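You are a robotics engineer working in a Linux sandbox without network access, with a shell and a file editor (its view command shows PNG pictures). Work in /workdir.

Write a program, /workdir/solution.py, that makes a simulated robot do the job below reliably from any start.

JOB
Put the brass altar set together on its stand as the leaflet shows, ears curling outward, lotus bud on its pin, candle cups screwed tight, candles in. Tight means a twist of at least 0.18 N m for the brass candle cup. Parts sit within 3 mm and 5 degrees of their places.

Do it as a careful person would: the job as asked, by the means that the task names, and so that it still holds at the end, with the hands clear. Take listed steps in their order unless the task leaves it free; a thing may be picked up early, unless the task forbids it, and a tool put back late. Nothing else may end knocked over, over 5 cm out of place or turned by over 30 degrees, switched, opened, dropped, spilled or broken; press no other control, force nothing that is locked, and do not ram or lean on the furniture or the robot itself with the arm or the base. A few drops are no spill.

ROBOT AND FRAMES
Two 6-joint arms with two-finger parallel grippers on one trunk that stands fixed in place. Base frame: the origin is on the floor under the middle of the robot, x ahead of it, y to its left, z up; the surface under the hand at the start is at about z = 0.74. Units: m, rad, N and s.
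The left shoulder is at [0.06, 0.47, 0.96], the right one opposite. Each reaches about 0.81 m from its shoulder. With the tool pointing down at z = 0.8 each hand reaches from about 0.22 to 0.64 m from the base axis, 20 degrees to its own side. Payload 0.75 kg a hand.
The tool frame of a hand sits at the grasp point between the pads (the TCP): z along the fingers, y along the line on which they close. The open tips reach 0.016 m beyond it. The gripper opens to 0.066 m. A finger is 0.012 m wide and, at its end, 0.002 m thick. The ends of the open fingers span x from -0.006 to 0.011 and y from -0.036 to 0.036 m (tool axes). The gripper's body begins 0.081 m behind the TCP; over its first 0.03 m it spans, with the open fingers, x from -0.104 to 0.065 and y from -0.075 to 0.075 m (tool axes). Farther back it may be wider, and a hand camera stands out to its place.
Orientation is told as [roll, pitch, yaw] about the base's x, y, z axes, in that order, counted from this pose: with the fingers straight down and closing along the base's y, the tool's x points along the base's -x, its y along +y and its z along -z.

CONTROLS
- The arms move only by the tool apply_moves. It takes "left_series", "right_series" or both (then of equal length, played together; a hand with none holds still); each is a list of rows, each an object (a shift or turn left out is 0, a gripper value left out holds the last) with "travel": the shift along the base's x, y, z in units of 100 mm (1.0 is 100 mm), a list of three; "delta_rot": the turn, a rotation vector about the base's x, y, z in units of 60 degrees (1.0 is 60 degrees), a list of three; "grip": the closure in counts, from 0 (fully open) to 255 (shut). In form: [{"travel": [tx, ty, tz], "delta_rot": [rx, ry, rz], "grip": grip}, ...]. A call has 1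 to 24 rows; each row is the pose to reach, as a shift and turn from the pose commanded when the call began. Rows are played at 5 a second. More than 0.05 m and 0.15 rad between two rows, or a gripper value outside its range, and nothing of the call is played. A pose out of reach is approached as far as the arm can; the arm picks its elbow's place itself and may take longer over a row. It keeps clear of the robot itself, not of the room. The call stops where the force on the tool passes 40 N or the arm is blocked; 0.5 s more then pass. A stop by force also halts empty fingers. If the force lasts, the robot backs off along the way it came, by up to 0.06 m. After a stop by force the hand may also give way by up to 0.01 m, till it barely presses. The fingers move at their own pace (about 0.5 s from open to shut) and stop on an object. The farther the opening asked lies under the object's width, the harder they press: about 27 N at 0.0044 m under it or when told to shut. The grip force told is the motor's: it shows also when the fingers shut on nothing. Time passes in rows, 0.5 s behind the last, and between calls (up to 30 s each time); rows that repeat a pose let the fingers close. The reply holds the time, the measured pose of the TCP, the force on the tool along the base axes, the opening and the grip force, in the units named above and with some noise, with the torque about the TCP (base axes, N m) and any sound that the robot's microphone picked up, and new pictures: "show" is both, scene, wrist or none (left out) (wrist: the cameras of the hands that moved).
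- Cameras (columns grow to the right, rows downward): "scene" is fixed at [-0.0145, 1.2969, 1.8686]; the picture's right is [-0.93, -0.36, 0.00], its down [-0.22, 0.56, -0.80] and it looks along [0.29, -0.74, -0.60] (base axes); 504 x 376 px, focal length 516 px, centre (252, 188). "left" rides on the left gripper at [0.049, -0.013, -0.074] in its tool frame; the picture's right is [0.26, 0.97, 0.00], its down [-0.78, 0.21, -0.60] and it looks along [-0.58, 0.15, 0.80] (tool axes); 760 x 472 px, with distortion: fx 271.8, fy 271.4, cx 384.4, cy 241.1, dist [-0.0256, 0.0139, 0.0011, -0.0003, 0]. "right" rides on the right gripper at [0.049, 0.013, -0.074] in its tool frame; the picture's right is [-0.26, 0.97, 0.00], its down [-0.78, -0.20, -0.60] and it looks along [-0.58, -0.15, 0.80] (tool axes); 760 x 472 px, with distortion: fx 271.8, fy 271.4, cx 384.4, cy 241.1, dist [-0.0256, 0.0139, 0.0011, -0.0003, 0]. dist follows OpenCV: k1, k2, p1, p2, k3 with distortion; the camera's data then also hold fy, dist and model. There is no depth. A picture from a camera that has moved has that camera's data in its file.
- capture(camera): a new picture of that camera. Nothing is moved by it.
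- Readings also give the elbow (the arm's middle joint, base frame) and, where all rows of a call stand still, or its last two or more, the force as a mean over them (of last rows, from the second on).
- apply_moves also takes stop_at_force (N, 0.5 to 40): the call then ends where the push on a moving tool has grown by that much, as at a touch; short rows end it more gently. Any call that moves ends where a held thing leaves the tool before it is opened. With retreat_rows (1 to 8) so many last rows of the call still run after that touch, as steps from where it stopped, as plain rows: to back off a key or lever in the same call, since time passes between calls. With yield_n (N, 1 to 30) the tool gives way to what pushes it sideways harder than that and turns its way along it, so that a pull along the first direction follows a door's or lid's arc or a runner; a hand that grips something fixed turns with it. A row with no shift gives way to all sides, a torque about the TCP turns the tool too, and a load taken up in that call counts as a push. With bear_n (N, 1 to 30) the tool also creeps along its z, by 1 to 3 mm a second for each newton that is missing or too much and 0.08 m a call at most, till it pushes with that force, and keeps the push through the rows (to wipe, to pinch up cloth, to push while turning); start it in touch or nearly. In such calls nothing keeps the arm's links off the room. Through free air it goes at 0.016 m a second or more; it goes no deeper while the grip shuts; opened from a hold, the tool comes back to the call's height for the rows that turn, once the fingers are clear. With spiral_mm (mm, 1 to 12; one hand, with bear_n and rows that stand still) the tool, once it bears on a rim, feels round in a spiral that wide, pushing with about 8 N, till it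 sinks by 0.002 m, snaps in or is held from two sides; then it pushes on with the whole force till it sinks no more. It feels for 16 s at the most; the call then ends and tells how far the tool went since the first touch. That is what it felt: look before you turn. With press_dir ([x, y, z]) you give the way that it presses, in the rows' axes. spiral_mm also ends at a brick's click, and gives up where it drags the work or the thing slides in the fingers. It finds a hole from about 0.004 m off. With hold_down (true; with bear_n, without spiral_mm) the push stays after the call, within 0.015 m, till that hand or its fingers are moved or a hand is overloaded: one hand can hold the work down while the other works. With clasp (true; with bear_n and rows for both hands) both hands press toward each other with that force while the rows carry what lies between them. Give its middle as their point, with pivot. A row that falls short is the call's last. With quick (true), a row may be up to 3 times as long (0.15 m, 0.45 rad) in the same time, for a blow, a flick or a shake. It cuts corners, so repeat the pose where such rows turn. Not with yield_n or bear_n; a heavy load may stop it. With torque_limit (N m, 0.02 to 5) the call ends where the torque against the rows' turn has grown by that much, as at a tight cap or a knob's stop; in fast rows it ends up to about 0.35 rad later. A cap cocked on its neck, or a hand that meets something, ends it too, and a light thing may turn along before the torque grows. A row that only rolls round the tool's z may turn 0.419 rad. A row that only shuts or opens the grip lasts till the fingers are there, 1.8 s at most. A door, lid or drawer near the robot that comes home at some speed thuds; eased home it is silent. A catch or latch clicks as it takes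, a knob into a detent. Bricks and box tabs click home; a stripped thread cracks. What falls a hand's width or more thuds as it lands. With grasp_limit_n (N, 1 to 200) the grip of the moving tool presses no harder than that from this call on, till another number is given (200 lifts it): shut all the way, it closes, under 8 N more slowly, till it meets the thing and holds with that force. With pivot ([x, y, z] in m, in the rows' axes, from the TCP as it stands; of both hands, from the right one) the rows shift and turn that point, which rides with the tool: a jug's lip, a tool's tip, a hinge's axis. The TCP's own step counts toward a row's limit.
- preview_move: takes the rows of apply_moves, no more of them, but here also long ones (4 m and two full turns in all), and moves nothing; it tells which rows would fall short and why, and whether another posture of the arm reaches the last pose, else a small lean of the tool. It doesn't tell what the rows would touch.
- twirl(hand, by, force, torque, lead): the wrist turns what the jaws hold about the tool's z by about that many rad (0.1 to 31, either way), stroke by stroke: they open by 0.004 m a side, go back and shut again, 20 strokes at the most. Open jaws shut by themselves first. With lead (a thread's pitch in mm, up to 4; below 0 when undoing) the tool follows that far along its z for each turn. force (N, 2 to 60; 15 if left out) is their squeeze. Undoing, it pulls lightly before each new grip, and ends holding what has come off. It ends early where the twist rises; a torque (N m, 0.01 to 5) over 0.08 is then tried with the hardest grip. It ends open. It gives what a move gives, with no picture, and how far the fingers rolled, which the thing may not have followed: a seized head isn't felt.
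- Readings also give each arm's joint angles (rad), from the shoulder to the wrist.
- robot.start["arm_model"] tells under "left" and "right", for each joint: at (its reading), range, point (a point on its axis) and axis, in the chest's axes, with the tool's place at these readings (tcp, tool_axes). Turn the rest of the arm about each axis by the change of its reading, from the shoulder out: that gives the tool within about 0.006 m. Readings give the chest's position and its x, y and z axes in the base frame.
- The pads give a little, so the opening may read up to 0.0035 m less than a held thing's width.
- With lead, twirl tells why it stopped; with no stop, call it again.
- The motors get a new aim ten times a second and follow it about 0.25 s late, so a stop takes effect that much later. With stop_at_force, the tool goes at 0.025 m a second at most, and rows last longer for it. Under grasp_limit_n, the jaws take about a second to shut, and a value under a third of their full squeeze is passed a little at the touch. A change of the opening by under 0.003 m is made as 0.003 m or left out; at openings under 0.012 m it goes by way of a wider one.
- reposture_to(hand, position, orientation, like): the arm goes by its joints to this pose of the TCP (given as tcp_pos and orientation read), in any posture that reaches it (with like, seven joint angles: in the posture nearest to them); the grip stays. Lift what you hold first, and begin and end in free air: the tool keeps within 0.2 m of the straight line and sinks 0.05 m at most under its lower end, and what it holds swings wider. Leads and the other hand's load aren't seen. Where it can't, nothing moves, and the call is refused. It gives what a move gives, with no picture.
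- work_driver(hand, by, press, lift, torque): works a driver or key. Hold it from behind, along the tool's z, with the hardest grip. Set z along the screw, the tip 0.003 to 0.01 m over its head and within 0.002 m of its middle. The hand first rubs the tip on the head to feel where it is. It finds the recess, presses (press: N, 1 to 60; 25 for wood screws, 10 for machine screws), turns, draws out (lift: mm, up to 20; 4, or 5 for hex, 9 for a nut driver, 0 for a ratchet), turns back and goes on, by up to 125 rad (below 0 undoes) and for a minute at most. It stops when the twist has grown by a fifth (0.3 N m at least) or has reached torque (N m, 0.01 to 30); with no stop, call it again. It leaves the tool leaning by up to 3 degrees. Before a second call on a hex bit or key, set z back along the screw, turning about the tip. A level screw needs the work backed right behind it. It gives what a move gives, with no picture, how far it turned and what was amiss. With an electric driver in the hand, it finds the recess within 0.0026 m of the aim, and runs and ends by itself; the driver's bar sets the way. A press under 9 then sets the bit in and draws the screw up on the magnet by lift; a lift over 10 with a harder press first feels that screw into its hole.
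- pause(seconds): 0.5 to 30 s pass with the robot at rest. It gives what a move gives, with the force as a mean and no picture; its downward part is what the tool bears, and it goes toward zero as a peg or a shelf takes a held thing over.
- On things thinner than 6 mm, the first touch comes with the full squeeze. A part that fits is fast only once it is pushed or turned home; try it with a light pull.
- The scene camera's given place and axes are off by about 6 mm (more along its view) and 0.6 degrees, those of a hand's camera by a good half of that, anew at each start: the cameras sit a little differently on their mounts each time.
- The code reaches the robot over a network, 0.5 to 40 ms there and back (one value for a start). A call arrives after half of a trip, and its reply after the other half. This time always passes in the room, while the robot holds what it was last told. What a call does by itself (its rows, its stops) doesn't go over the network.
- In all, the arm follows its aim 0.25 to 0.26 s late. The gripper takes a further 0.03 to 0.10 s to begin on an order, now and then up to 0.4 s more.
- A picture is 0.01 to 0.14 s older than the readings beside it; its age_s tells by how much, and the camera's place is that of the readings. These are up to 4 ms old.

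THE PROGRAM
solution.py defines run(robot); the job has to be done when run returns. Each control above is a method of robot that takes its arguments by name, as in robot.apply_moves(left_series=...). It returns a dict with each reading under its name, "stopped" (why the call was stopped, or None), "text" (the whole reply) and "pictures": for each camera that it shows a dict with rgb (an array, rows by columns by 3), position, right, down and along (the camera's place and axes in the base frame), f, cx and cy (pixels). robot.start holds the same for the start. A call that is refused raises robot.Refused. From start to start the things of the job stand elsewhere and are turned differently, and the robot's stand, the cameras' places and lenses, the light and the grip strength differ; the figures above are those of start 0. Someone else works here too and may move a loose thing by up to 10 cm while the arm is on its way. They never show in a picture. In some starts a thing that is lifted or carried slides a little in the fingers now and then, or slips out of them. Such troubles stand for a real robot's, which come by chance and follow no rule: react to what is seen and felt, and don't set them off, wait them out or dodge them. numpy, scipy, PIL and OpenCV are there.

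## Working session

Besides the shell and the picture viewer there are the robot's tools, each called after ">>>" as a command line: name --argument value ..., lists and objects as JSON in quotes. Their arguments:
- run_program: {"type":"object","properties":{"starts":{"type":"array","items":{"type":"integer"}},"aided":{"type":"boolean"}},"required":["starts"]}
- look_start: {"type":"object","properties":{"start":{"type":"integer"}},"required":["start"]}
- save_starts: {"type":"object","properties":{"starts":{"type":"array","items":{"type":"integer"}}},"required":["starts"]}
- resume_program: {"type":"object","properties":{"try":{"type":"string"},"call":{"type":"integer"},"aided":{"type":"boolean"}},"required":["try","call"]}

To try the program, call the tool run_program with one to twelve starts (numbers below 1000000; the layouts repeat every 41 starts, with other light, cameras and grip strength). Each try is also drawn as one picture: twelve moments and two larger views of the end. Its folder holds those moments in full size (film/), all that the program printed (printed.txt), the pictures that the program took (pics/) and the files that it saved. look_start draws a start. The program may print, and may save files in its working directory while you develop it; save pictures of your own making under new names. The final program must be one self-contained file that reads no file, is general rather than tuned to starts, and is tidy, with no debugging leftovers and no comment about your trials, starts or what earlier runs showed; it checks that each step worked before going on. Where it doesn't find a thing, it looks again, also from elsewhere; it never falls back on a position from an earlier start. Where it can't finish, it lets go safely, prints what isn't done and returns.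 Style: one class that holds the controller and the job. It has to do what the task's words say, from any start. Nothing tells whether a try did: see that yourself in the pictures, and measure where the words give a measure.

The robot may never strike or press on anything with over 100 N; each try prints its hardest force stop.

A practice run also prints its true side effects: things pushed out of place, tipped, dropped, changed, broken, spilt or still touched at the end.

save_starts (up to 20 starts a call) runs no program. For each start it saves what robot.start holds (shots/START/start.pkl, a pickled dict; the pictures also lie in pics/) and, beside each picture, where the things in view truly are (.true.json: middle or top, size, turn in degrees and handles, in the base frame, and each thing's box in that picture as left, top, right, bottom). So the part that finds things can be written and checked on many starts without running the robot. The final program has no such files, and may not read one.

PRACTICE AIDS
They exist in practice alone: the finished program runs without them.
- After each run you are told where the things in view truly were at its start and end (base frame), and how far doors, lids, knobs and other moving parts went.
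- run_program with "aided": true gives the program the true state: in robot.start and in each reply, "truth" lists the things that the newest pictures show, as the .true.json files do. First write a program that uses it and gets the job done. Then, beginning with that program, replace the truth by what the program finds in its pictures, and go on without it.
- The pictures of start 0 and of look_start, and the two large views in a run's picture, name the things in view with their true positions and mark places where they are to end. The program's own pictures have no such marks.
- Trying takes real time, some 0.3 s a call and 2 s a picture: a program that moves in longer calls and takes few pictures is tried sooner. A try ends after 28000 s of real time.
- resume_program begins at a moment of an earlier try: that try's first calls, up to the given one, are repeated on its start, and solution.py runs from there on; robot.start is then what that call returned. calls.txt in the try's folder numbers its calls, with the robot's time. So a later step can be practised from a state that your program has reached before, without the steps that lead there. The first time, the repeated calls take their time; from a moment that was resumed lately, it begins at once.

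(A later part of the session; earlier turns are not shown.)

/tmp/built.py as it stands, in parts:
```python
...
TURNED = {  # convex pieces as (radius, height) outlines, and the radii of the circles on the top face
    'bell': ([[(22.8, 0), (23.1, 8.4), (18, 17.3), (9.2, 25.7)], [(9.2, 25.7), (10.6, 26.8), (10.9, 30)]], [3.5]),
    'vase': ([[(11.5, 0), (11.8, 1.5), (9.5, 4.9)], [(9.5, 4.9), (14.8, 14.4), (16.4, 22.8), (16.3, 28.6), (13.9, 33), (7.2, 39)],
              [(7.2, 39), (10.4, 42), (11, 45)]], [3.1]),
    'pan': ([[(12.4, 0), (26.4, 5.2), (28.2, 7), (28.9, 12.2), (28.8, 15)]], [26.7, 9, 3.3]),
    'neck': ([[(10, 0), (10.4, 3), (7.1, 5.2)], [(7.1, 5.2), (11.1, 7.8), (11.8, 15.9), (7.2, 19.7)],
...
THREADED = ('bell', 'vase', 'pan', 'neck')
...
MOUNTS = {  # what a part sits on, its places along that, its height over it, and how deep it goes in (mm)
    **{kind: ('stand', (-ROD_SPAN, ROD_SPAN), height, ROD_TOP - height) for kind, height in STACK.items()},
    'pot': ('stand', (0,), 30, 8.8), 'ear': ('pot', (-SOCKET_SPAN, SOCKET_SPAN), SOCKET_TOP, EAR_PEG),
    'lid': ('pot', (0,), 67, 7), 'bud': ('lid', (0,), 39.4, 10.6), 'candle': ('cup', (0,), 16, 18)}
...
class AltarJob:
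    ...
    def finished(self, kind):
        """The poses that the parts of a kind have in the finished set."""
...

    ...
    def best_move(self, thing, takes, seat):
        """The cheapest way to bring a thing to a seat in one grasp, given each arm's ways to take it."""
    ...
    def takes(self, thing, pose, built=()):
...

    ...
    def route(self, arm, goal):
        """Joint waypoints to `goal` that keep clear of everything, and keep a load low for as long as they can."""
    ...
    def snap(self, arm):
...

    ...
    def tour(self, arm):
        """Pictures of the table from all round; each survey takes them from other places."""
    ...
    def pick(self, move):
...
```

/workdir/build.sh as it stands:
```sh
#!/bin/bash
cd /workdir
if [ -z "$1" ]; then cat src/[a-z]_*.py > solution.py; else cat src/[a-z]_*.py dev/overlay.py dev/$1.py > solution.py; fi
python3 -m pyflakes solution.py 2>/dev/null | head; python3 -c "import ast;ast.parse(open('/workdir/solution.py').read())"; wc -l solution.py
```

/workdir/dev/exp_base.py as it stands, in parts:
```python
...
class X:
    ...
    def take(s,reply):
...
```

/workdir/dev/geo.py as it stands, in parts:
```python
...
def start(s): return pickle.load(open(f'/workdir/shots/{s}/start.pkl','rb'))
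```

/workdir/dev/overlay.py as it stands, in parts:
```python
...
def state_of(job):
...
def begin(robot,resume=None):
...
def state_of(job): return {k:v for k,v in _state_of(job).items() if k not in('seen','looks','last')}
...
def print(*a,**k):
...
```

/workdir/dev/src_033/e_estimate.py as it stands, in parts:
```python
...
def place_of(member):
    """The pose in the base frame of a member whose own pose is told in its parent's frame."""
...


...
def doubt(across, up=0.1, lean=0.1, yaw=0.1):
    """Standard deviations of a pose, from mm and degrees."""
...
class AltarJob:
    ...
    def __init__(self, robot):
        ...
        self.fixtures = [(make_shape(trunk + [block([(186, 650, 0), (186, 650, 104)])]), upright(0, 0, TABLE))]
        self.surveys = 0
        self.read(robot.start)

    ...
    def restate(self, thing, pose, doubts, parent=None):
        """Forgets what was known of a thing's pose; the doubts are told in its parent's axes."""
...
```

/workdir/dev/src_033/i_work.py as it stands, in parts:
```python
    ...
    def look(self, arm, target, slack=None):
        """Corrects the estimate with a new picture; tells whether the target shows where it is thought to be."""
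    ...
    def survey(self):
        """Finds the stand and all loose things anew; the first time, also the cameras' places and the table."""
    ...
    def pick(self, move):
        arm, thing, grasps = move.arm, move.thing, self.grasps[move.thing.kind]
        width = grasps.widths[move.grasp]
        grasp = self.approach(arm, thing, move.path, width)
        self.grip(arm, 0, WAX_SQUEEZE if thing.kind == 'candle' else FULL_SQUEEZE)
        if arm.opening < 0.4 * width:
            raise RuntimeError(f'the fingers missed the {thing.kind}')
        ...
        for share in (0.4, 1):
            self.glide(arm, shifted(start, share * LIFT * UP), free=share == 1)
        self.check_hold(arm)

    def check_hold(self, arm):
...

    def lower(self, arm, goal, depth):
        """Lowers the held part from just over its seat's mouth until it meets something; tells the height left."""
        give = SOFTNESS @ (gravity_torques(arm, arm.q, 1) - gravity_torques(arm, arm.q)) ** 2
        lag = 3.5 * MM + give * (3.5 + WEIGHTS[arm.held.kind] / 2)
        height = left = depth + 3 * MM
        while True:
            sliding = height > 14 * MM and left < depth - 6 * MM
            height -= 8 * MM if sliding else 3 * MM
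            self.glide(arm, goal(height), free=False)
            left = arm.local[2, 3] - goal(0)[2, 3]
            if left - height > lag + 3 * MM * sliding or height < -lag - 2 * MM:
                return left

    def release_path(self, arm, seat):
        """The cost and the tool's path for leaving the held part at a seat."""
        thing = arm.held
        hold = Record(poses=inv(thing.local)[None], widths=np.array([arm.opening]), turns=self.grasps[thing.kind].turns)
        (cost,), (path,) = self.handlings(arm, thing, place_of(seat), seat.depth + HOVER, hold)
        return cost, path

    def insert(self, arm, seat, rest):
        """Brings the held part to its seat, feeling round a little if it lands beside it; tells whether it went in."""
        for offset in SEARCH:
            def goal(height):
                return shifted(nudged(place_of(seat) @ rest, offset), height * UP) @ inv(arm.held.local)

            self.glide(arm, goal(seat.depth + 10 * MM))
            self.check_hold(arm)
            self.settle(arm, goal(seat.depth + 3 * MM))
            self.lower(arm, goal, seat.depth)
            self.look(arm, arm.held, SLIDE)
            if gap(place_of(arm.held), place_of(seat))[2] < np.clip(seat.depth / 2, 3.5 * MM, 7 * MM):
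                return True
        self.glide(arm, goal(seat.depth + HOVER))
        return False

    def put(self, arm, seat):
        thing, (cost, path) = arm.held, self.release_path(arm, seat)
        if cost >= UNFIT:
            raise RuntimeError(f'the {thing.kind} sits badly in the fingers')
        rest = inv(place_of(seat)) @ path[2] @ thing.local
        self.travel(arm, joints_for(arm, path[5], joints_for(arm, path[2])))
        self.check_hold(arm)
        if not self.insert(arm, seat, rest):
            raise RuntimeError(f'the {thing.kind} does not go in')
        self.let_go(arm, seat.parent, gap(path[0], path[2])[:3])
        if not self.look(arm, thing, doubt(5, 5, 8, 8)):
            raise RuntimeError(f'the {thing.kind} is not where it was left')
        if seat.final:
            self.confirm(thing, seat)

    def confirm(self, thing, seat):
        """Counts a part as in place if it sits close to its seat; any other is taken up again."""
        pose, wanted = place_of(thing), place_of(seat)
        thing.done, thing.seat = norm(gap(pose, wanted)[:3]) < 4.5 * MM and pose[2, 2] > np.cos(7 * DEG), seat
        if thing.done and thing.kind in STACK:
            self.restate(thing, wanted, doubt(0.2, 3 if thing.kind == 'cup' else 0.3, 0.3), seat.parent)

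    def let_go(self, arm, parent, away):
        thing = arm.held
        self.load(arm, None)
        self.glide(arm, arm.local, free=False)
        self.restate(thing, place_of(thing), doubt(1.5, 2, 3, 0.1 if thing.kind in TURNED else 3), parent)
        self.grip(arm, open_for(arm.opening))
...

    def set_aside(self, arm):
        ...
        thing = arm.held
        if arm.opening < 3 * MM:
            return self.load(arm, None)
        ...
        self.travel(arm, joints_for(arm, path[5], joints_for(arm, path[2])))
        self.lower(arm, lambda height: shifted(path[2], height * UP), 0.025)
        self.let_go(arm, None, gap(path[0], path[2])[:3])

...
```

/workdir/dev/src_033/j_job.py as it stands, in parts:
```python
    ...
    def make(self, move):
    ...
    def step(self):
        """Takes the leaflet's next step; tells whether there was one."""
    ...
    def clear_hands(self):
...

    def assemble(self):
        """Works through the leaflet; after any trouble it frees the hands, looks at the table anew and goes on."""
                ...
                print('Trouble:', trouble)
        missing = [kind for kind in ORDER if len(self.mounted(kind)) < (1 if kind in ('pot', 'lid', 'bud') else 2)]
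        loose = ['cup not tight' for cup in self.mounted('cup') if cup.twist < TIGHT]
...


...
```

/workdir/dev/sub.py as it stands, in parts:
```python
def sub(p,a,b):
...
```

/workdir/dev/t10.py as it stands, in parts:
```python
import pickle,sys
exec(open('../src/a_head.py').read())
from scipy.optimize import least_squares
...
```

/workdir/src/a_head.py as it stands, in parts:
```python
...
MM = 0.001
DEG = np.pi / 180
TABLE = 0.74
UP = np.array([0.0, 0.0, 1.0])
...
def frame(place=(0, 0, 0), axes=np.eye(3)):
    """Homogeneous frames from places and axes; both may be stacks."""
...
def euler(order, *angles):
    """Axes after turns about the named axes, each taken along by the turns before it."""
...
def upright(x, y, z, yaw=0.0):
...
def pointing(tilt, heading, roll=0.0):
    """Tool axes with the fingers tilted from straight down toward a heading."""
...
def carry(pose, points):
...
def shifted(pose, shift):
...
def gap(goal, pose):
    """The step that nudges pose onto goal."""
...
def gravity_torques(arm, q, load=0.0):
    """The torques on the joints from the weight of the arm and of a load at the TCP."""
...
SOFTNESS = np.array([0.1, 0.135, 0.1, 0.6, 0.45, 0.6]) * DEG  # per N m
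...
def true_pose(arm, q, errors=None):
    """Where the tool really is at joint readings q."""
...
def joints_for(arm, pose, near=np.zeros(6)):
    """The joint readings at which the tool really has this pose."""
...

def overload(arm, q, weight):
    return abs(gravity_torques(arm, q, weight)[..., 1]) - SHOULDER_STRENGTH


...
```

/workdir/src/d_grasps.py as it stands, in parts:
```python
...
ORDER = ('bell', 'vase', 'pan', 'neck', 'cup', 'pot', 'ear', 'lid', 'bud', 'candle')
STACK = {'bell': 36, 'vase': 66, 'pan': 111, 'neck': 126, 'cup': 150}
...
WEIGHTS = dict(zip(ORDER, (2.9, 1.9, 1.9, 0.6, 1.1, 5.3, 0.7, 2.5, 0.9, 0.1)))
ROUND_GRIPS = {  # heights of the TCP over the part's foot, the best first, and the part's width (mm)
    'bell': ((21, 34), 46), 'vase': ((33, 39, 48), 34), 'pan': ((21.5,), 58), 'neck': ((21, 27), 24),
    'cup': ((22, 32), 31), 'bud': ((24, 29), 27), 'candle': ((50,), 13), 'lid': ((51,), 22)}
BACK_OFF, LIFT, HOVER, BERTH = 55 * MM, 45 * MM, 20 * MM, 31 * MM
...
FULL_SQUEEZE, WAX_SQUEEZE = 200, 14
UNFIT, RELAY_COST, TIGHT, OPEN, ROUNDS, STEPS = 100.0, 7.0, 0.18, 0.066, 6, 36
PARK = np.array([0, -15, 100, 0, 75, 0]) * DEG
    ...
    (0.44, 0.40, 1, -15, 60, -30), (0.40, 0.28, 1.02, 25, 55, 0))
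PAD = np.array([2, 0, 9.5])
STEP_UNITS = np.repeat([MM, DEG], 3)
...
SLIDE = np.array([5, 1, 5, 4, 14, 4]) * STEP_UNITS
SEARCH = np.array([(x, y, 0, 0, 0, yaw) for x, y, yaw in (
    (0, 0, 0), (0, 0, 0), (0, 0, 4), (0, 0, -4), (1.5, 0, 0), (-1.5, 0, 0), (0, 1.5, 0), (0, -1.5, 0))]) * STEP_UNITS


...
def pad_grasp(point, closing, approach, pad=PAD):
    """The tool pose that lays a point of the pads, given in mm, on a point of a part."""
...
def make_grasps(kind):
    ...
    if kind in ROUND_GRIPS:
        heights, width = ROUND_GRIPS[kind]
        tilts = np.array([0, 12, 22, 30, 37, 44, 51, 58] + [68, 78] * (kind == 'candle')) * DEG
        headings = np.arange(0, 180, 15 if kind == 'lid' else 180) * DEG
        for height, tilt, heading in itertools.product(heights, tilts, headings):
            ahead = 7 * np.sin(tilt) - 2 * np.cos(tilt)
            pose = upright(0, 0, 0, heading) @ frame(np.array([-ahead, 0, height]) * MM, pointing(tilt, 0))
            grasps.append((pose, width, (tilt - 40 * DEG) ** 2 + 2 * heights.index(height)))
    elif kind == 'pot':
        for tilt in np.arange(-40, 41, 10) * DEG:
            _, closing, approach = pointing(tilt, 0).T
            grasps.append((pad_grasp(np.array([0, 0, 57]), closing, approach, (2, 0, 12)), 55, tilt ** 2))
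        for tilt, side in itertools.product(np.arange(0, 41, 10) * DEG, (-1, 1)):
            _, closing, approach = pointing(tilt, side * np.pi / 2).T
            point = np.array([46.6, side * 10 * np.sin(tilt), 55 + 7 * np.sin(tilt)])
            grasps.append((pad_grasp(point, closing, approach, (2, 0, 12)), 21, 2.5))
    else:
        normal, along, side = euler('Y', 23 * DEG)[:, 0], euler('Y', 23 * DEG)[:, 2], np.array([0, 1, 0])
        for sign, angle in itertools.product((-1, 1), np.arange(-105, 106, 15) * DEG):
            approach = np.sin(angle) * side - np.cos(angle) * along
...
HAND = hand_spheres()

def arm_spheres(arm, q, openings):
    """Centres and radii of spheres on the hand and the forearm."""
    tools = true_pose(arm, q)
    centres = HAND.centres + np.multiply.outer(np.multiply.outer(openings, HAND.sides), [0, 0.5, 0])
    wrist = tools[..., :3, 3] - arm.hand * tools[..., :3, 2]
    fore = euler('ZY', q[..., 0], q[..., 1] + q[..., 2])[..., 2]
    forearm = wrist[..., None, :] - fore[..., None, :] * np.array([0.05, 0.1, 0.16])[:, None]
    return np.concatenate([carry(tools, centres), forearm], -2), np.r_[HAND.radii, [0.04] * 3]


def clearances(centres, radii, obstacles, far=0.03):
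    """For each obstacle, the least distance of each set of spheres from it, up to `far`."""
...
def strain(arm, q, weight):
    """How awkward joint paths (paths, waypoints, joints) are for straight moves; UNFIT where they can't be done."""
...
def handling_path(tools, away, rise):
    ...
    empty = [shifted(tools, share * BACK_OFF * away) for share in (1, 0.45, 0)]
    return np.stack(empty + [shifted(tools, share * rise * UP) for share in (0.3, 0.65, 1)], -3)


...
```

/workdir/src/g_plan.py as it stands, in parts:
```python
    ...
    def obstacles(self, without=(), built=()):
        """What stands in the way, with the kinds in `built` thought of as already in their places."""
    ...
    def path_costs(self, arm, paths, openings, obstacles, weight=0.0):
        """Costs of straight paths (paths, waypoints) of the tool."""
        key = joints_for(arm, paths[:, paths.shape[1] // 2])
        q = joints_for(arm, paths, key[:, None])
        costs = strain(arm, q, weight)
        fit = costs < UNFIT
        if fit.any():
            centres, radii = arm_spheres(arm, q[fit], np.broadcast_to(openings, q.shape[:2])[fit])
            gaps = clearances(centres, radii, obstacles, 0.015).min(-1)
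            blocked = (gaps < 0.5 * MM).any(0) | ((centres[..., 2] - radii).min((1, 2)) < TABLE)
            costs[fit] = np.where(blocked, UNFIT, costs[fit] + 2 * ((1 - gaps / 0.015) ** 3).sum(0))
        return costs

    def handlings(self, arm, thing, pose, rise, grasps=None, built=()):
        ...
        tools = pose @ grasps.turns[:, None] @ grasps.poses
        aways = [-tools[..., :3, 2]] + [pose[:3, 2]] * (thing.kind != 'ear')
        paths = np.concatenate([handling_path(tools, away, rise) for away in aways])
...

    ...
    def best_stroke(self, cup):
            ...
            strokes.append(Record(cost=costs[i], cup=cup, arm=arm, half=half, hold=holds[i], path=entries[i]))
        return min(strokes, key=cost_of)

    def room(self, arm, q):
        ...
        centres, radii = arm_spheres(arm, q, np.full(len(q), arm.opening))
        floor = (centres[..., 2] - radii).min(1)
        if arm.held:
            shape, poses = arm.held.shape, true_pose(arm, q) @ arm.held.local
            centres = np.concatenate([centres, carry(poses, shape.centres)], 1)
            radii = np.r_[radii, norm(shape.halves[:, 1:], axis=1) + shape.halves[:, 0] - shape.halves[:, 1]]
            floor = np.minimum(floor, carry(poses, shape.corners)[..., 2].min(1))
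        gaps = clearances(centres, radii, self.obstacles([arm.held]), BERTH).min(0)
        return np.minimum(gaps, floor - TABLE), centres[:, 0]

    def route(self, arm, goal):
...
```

```bash
cd /workdir && cat > dev/ed1.py <<'E'
from sub import sub
# grasps
sub('d_grasps.py','''ROUND_GRIPS = {  # heights of the TCP over the part's foot, the best first, and the part's width (mm)
    'bell': ((21, 34), 46), 'vase': ((33, 39, 48), 34), 'pan': ((21.5,), 58), 'neck': ((21, 27), 24),
    'cup': ((22, 32), 31), 'bud': ((24, 29), 27), 'candle': ((50,), 13), 'lid': ((51,), 22)}''',
'''ROUND_GRIPS = {  # heights on a part's axis at which the pads take it, the best first, and its width (mm)
    'bell': ((5, 28), 46), 'vase': ((25, 31, 42), 34), 'pan': ((13,), 58), 'neck': ((12.5, 20), 24),
    'cup': ((14, 24), 31), 'bud': ((16, 21), 27), 'candle': ((42,), 13), 'lid': ((35,), 22)}''')
sub('d_grasps.py','''UNFIT, RELAY_COST, TIGHT, OPEN, ROUNDS, STEPS = 100.0, 7.0, 0.18, 0.066, 6, 36''',
'''UNFIT, RELAY_COST, TIGHT, OPEN, PATIENCE, STEPS = 100.0, 7.0, 0.18, 0.066, 5, 40''')
sub('d_grasps.py','''PAD = np.array([2, 0, 9.5])''','''PAD, PAD_END = np.array([2, 0, 9.5]), np.array([2, 0, 12])''')
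sub('d_grasps.py','''SEARCH = np.array([(x, y, 0, 0, 0, yaw) for x, y, yaw in (
    (0, 0, 0), (0, 0, 0), (0, 0, 4), (0, 0, -4), (1.5, 0, 0), (-1.5, 0, 0), (0, 1.5, 0), (0, -1.5, 0))]) * STEP_UNITS
''','''SPIRAL = np.array([0.65 * MM * k ** 0.5 * euler('Z', 3.14 * k ** 0.5)[:, 0] for k in range(1, 31)]).reshape(-1, 3, 3)
''')
sub('d_grasps.py','''        heights, width = ROUND_GRIPS[kind]
        tilts = np.array([0, 12, 22, 30, 37, 44, 51, 58] + [68, 78] * (kind == 'candle')) * DEG
        headings = np.arange(0, 180, 15 if kind == 'lid' else 180) * DEG
        for height, tilt, heading in itertools.product(heights, tilts, headings):
            ahead = 7 * np.sin(tilt) - 2 * np.cos(tilt)
            pose = upright(0, 0, 0, heading) @ frame(np.array([-ahead, 0, height]) * MM, pointing(tilt, 0))
            grasps.append((pose, width, (tilt - 40 * DEG) ** 2 + 2 * heights.index(height)))
    elif kind == 'pot':
        for tilt in np.arange(-40, 41, 10) * DEG:
            _, closing, approach = pointing(tilt, 0).T
            grasps.append((pad_grasp(np.array([0, 0, 57]), closing, approach, (2, 0, 12)), 55, tilt ** 2))
        for tilt, side in itertools.product(np.arange(0, 41, 10) * DEG, (-1, 1)):
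            _, closing, approach = pointing(tilt, side * np.pi / 2).T
            point = np.array([46.6, side * 10 * np.sin(tilt), 55 + 7 * np.sin(tilt)])
            grasps.append((pad_grasp(point, closing, approach, (2, 0, 12)), 21, 2.5))
''','''        heights, width = ROUND_GRIPS[kind]
        ways = [(tilt * DEG, height, PAD, ((tilt - 40) * DEG) ** 2 + 2 * rank) for rank, height in enumerate(heights)
                for tilt in [0, 12, 22, 30, 37, 44, 51, 58] + [68, 78] * (kind == 'candle')]
        ways += [(tilt * DEG, heights[0], PAD_END if kind == 'candle' else PAD, 3.5)
                 for tilt in range(-165, 181, 15) if kind != 'lid' or abs(tilt) <= 90]
        for (tilt, height, pad, dislike), heading in itertools.product(ways, range(0, 180, 15 if kind == 'lid' else 180)):
            _, closing, approach = pointing(tilt, heading * DEG).T
            tips_clear = 3.5 + 31 * (kind == 'lid') + 5.8 * np.cos(tilt) + 5.1 * abs(np.sin(tilt))
            grasps.append((pad_grasp(max(height, tips_clear) * UP, closing, approach, pad), width, dislike))
    elif kind == 'pot':
        for tilt in np.arange(-40, 41, 10) * DEG:
            _, closing, approach = pointing(tilt, 0).T
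            grasps.append((pad_grasp(np.array([0, 0, 57]), closing, approach, PAD_END), 55, tilt ** 2))
        for tilt, side in itertools.product(np.arange(0, 61, 10) * DEG, (-1, 1)):
            _, closing, approach = pointing(tilt, side * np.pi / 2).T
            point = np.array([46.6, side * 10 * np.sin(tilt), 55 + 7 * np.sin(tilt)])
            grasps.append((pad_grasp(point, closing, approach, PAD_END), 21, 2.5))
'''.replace("np.arange(0, 61, 10)","np.arange(0, 41, 10)"))
# planning
sub('g_plan.py','''        key = joints_for(arm, paths[:, paths.shape[1] // 2])
        q = joints_for(arm, paths, key[:, None])
        costs = strain(arm, q, weight)
        fit = costs < UNFIT
        if fit.any():
            centres, radii = arm_spheres(arm, q[fit], np.broadcast_to(openings, q.shape[:2])[fit])
            gaps = clearances(centres, radii, obstacles, 0.015).min(-1)
            blocked = (gaps < 0.5 * MM).any(0) | ((centres[..., 2] - radii).min((1, 2)) < TABLE)
            costs[fit] = np.where(blocked, UNFIT, costs[fit] + 2 * ((1 - gaps / 0.015) ** 3).sum(0))
        return costs
''','''        costs, openings = np.full(len(paths), UNFIT), np.broadcast_to(openings, paths.shape[:2])
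        fit = np.nonzero((hand_centres(paths[:, 2], openings[:, 2])[..., 2] - HAND.radii).min(1) > TABLE)[0]
        if len(fit):
            q = joints_for(arm, paths[fit], joints_for(arm, paths[fit, paths.shape[1] // 2])[:, None])
            costs[fit] = strain(arm, q, weight)
            fit, q = fit[costs[fit] < UNFIT], q[costs[fit] < UNFIT]
        if len(fit):
            gaps = clearances(*arm_spheres(arm, q, openings[fit]), obstacles, 0.015).min(-1)
            costs[fit] = np.where((gaps < 0.5 * MM).any(0), UNFIT, costs[fit] + 2 * ((1 - gaps / 0.015) ** 3).sum(0))
        return costs
''')
sub('d_grasps.py','''def arm_spheres(arm, q, openings):
    """Centres and radii of spheres on the hand and the forearm."""
    tools = true_pose(arm, q)
    centres = HAND.centres + np.multiply.outer(np.multiply.outer(openings, HAND.sides), [0, 0.5, 0])
''','''def hand_centres(tools, openings):
    return carry(tools, HAND.centres + np.multiply.outer(np.multiply.outer(openings, HAND.sides), [0, 0.5, 0]))


def arm_spheres(arm, q, openings):
    """Centres and radii of spheres on the hand and the forearm."""
    tools = true_pose(arm, q)
''')
sub('d_grasps.py','np.concatenate([carry(tools, centres), forearm], -2)','np.concatenate([hand_centres(tools, openings), forearm], -2)')
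sub('g_plan.py','[pose[:3, 2]] * (thing.kind','[UP] * (thing.kind')
sub('g_plan.py','''        floor = (centres[..., 2] - radii).min(1)
        if arm.held:
            shape, poses = arm.held.shape, true_pose(arm, q) @ arm.held.local
            centres = np.concatenate([centres, carry(poses, shape.centres)], 1)
            radii = np.r_[radii, norm(shape.halves[:, 1:], axis=1) + shape.halves[:, 0] - shape.halves[:, 1]]
            floor = np.minimum(floor, carry(poses, shape.corners)[..., 2].min(1))
        gaps = clearances(centres, radii, self.obstacles([arm.held]), BERTH).min(0)
        return np.minimum(gaps, floor - TABLE), centres[:, 0]
''','''        if arm.held:
            corners = arm.held.shape.corners[::7 if arm.held.kind in TURNED else 1]
            centres = np.concatenate([centres, carry(true_pose(arm, q) @ arm.held.local, corners)], 1)
            radii = np.r_[radii, np.zeros(len(corners))]
        gaps = clearances(centres, radii, self.obstacles([arm.held]), BERTH).min(0)
        return np.minimum(gaps, (centres[..., 2] - radii).min(1) - TABLE), centres[:, 0]
''')
sub('g_plan.py','''        return min(strokes, key=cost_of)
''','''        if min(map(cost_of, strokes)) >= UNFIT:
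            raise RuntimeError('no way found to turn the cup')
        return min(strokes, key=cost_of)
''')
# work
sub('i_work.py','''        arm, thing, grasps = move.arm, move.thing, self.grasps[move.thing.kind]
        width = grasps.widths[move.grasp]
        grasp = self.approach(arm, thing, move.path, width)
''','''        arm, thing = move.arm, move.thing
        rise = BERTH if thing.parent is None else LIFT
        grasp = self.approach(arm, thing, move.path, self.grasps[thing.kind].widths[move.grasp])
''')
sub('i_work.py','if arm.opening < 0.4 * width:','if arm.opening < 3 * MM:')
sub('i_work.py','share * LIFT * UP','share * rise * UP')
s=open('/workdir/src/i_work.py').read()
a=s.index('    def lower(self'); b=s.index('    def release_path'); c=s.index('    def insert'); d=s.index('    def let_go')
s=s[:a]+'''    def lower(self, arm, goal, depth):
        """Lowers the held part toward the tool's goal until it meets something; tells the height left."""
        lag = 3.5 * MM + give(arm) * (3.5 + arm.weight / 2)
        height = left = arm.local[2, 3] - goal[2, 3]
        while True:
            sliding = height > 14 * MM and left < min(depth - 10 * MM, height + 4 * MM)
            height -= 8 * MM if sliding else 3 * MM
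            self.glide(arm, shifted(goal, height * UP), free=False)
            left = arm.local[2, 3] - goal[2, 3]
            if left - height > lag + 3 * MM * sliding or height < -lag - 2 * MM:
                return left

    def rub(self, arm, goal):
        """Rubs the held part on what it has met, in a widening spiral; tells the shift at which it sank, if it did."""
        top = arm.local[2, 3]
        pressed = shifted(goal, (top - goal[2, 3] - 3.5 * MM - 1.5 * give(arm)) * UP)
        for arc in SPIRAL:
            self.follow(arm, shifted(pressed, arc), free=False)
            if arm.local[2, 3] < top - 2 * MM:
                return (arm.local - goal)[:3, 3] * (1 - UP)

'''+s[b:c]+'''    def insert(self, arm, seat, rest):
        """Brings the held part down into its seat, feeling for the mouth if need be; tells whether it went in."""
        def seated():
            return place_of(seat) @ rest @ inv(arm.held.local)

        self.glide(arm, shifted(seated(), (seat.depth + 10 * MM) * UP))
        self.check_hold(arm)
        goal, home = seated(), np.clip(seat.depth / 2, 3.5 * MM, 7 * MM)
        self.settle(arm, shifted(goal, (seat.depth + 3 * MM) * UP))
        left = self.lower(arm, goal, seat.depth)
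        for _ in range(3):
            shift = self.rub(arm, goal) if seat.parent and left > home else None
            if shift is None:
                break
            left = self.lower(arm, shifted(goal, shift), seat.depth)
        self.look(arm, arm.held, SLIDE)
        miss = gap(place_of(arm.held), place_of(seat))
        if miss[2] < home or (arm.held.kind in THREADED and miss[2] < seat.depth - 8 * MM and norm(miss[:2]) < 4 * MM):
            return True
        self.glide(arm, shifted(goal, (seat.depth + HOVER) * UP), free=False)
        self.check_hold(arm)
        return False

    def put(self, arm, seat):
        """Leaves the held part at a seat; the way there is planned anew whenever the part has turned in the fingers."""
        thing = arm.held
        for yaw in np.array([0, 0, 4, -4, 0]) * DEG:
            (cost, path), hold = self.release_path(arm, seat), thing.local
            if cost >= UNFIT:
                raise RuntimeError(f'the {thing.kind} sits badly in the fingers')
            rest = inv(place_of(seat)) @ path[2] @ hold @ upright(0, 0, 0, yaw)
            self.travel(arm, joints_for(arm, path[5], joints_for(arm, path[2])))
            self.check_hold(arm)
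            if thing.local[:3, 2] @ hold[:3, 2] > np.cos(6 * DEG) and self.insert(arm, seat, rest):
                break
        else:
            raise RuntimeError(f'the {thing.kind} does not go in')
        self.let_go(arm, seat.parent, gap(path[0], path[2])[:3])
        if seat.final and thing.kind in THREADED:
            thing.local = seat.local
        if not self.look(arm, thing, doubt(5, 5, 8, 8)):
            raise RuntimeError(f'the {thing.kind} is not where it was left')
        self.confirm(thing)

    def confirm(self, thing):
        """Counts a part as in place if it sits close to a seat; any other is taken up again."""
        pose, near = place_of(thing), 9 * MM if thing.kind in THREADED else 4.5 * MM
        for seat in self.seats(thing.kind):
            if norm(gap(pose, place_of(seat))[:3]) < near and (thing.kind in THREADED or pose[2, 2] > np.cos(7 * DEG)):
                thing.done, thing.seat = True, seat
                if thing.kind in STACK:
                    self.restate(thing, place_of(seat), doubt(0.2, 3 if thing.kind == 'cup' else 0.3, 0.3), seat.parent)

'''+s[d:]
open('/workdir/src/i_work.py','w').write(s)
sub('i_work.py','doubt(1.5, 2, 3, 0.1 if thing.kind in TURNED else 3)','doubt(1.5, 2, 3, 3)')
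sub('i_work.py','self.lower(arm, lambda height: shifted(path[2], height * UP), 0.025)','self.lower(arm, path[2], 0.05)')
sub('a_head.py','''def overload(arm''','''def give(arm):
    """How far the tool gives way upward to a push of one newton."""
    return SOFTNESS @ (gravity_torques(arm, arm.q, 1) - gravity_torques(arm, arm.q)) ** 2


def overload(arm''')
s=open('/workdir/src/j_job.py').read()
a=s.index('    def assemble'); b=s.index('        missing = ')
s=s[:a]+'''    def work(self):
        """Frees the hands, looks at the table anew and works through what is left of the leaflet."""
        self.clear_hands()
        self.survey()
        loose = [thing for thing in self.things if thing.kind in ORDER and not thing.done]
        for move in filter(None, map(self.early_move, loose)):
            self.make(move)
        if all(self.step() for _ in range(STEPS)):
            raise RuntimeError('the parts do not stay in their places')

    def withdraw(self):
        self.clear_hands()
        self.park(self.arms)

    def persist(self, task):
        """Begins a task again after each trouble, until several tries in a row have brought no more parts into place."""
        most, self.setbacks = 0, 0
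        while self.setbacks < PATIENCE:
            try:
                return task()
            except (RuntimeError, self.robot.Refused) as trouble:
                print('Trouble:', trouble)
            count = sum(thing.done for thing in self.things)
            most, self.setbacks = max(most, count), 0 if count > most else self.setbacks + 1

    def assemble(self):
        self.persist(self.work)
        self.persist(self.withdraw)
'''+s[b:]
open('/workdir/src/j_job.py','w').write(s)
sub('e_estimate.py','self.surveys = 0','self.surveys = self.setbacks = 0')
E
cd dev && python3 ed1.py && cat lib.py && cd .. && ./build.sh e13 && cd dev && (time OMP_NUM_THREADS=1 python3 dry.py 2>&1 | cut -c1-400)
```

```text
import pickle,time,glob,sys,os
from mont import mont
def load_src():
    return ''.join(open(f).read() for f in sorted(glob.glob('/workdir/src/[a-z]_*.py')))
open('/tmp/built.py','w').write(load_src())
exec(compile(load_src(),'/tmp/built.py','exec'))
np.set_printoptions(suppress=True,precision=2,linewidth=190)
def run_dir(tag): return '/workdir/runs/'+tag
def load_log(tag):
    d=run_dir(tag); L=pickle.load(open(d+'/log.pkl','rb'))
    F={h:iter(sorted(glob.glob(f'{d}/pics/*_{h}.png'),key=lambda f:int(os.path.basename(f).split('_')[0]))) for h in('left','right','scene')}
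    for name,kw,o in L:
        for h,p in o['pictures'].items(): p['file']=next(F[h],None)
    return L
def with_rgb(o):
    for p in o['pictures'].values():
        if 'rgb' not in p: p['rgb']=cv2.imread(p['file'])[:,:,::-1].copy()
    return o
def draw(view,items,k=1,roi=None,img=None,flip=True):
    im=cv2.resize((view.rgb if img is None else img)[:,:,::-1].copy(),None,fx=k,fy=k,interpolation=cv2.INTER_CUBIC)
    for i,(S,T,*c) in enumerate(items):
        o=outline(view,S,T,[x[:2] for x in items[:i]+items[i+1:]],spacing=3/k**.5)
        for u,v in (o.spots+.5)*k-.5: cv2.circle(im,(int(round(u)),int(round(v))),0 if k<3 else 1,c[0] if c else (255,0,255),-1)
    if roi is not None:
        x0,y0,x1,y1=[int(a*k) for a in roi]; P=2000; im=cv2.copyMakeBorder(im,P,P,P,P,cv2.BORDER_CONSTANT)[y0+P:y1+P,x0+P:x1+P]
    return np.ascontiguousarray(im[::-1,::-1] if flip else im)
def label(im,t): cv2.putText(im,str(t),(4,16),0,.55,(0,255,255),2); return im
def save(ims,nc,name='a'): cv2.imwrite(f'/workdir/dev/v/{name}.png',mont(list(ims),nc))
class Fake:
    def __init__(s,start): s.start=start
def survey_views(tag):
    L=load_log(tag); job=AltarJob(Fake(with_rgb(L[0][2]))); views=[]; truth={}
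    for n,kw,o in L:
        job.read(with_rgb(o))
        for a in job.arms:
            if a.side in o['pictures']: views.append(job.take_view(a))
        for t in o.get('truth',[]): truth[tuple(t['centre'])]=t
    return job,views,list(truth.values())
TAGS=['012_start%d'%i for i in(0,1,2,4,8,10,22,36)]
NM=dict(bell='bell',vase='vase',pan='pan',neck='neck',cup='cup',bud='bud',pot='pot',lid='lid',ear='ear',candle='altar candle')
def middle(t):
    c=carry(place_of(t),t.shape.corners); return (c.min(0)+c.max(0))/2 if t.kind!='ear' else carry(place_of(t),t.shape.middle[None])[0]
def compare(job,truth):
    P=[]
    for t in truth:
        k=[k for k,v in NM.items() if v in t['name']]
        c=[x for x in job.things if k and x.kind==k[0]]
        if k: 
            if not c: print('   MISSING',t); continue
            x=min(c,key=lambda x:norm(middle(x)-t['centre'])); P.append((k[0],middle(x)[:2],np.array(t['centre'][:2])))
    A=np.array([p[1] for p in P]); B=np.array([p[2] for p in P]); ok=np.array([p[0]!='ear' for p in P])&(norm(A-B,axis=1)<.02)
    a,b=A[ok].mean(0),B[ok].mean(0); u,v=A[ok]-a,B[ok]-b; th=np.arctan2((u[:,0]*v[:,1]-u[:,1]*v[:,0]).sum(),(u*v).sum()); sc=(norm(v)/norm(u))
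    e=((A-a)@euler('Z',th)[:2,:2].T*sc+b-B)*1e3
    print('   shift',(a-b)*1e3,'turn %.2f scale %.4f'%(np.degrees(th),sc),' '.join('%s%.1f'%(p[0][:2],x) for p,x in zip(P,norm(e,axis=1))))
1748 solution.py
0 [ 0.53 -0.04] 36s: cupL> 4.5 | potL 7.0 | earR 4.0
1 [ 0.48 -0.05] 47s: potL 6.1 | earR> 5.2
2 [0.43 0.01] 47s: earR>H 9.8 | earR 4.6
3 [0.48 0.05] 51s: earR> 5.7 | earR>H 6.1
4 [0.59 0.1 ] 23s: stroke 9 h42 | potL 5.9 | earR 4.7
5 [ 0.48 -0.14] 40s: belR 4.0
6 [0.48 0.01] 46s: earR>H 6.4
7 [ 0.48 -0.04] 39s: potL 6.5
8 [0.58 0.06] 55s: vasR 7.2 | stroke 8 h42 | potL 5.8 | earR> 5.5
9 [0.48 0.01] 50s: potL 4.1 | earR> 5.6 | earR>H 6.1
10 [ 0.58 -0.04] 34s: early budR> 5.6 | stroke 7 h42 | potL> 12.4 | potR 8.2 | earR> 5.6
11 [ 0.47 -0.09] 52s: cupL> 4.3 | potR 4.5
12 [0.48 0.11] 58s: earR>H 6.3 | earR> 7.1
13 [ 0.48 -0.04] 41s: cupL 6.6 | potL 7.3
14 [ 0.53 -0.04] 32s: potL 7.1
15 [0.48 0.06] 50s: necL 4.0 | earR> 6.0 | earR>H 6.1
22 [ 0.58 -0.05] 70s: vasR 8.4 | necR 5.7 | stroke 8 h42 | potR 8.5 | earR 4.3 | earR> 5.4
36 [0.58 0.06] 34s: stroke 8 h42 | potL 5.7 | earR> 5.2 | canL 5.7
real	6m49.673s
user	12m56.702s
sys	0m24.782s
```

```bash
cd /workdir && cat > dev/e16.py <<'E'
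def all_truth(job):
    T={}
    for cam in('scene',):
        for t in job.robot.capture(camera=cam).get('truth',[]): T[tuple(t['centre'])]=t
    return T
def run(robot):
    import gzip
    job=begin(robot); job.verbose=False; rng=np.random.default_rng(int(abs(robot.start['left_tcp_pos'][0])*1e5)); out=[]
    job.survey(); T0=all_truth(job)
    for kind in rng.permutation(['bell','vase','pan','neck','cup','bud','candle',rng.choice(['lid','ear','pot'])]):
        c=[t for t in job.things if t.kind==kind]; t=c[rng.integers(len(c))]
        seat=Record(parent=None,local=min(job.finished(kind),key=lambda p:norm(gap(p,place_of(t))[:3])),depth=MOUNTS[kind][3]*MM,final=True)
        m=job.best_move(t,job.takes(t,place_of(t)),seat)
        if m.cost>20: continue
        arm=m.arm; was=place_of(t)
        try:
            job.pick(m)
            c,p=job.release_path(arm,seat); way=job.route(arm,joints_for(arm,p[5],joints_for(arm,p[2])))
            u=rng.uniform(0,len(way))
            for q in way[:int(u)]: job.swing(arm,q)
            d=way[int(u)]-arm.q; job.swing(arm,arm.q+d*(u%1)*.8); at=place_of(t)[:3,3]
            job.load(arm,None); job.play(arm,np.linspace(arm.aim,arm.aim+.2*d,5)[1:],grip=0); job.robot.pause(seconds=4)
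            T=all_truth(job); new=[v for k,v in T.items() if kind in v['name'] and all(norm(np.subtract(k,j))>.002 for j in T0)]; T0=T
            out.append('%s h%.0f:'%(kind,(at[2]-TABLE)*1e3)+','.join('d%.0f z%.0f t%d'%(norm(v['centre'][:2]-at[:2])*1e3,v['centre'][2]*1e3-740,v['tilt']) for v in new))
        except RuntimeError as e: out.append(str(e)); job.load(arm,None); job.grip(arm,OPEN)
        job.restate(t,was,doubt(3))
    views=[]; take=job.take_view
    def keep(arm):
        views.append(dict(picture=job.reply['pictures'][arm.side],side=arm.side,q=arm.q,opening=arm.opening,truth=job.reply.get('truth',[]))); return take(arm)
    job.take_view=keep
    [job.snap(arm) for arm in job.arms]; [job.tour(arm) for arm in job.arms]; del job.take_view
    os.makedirs('/workdir/dev/drop',exist_ok=True)
    pickle.dump((state_of(job),views),gzip.open('/workdir/dev/drop/%d.pkl'%(time.time()%1e5),'wb',1))
    print('\n'*1800+' | '.join(out))
E
./build.sh e16
```

```text
1780 solution.py
```

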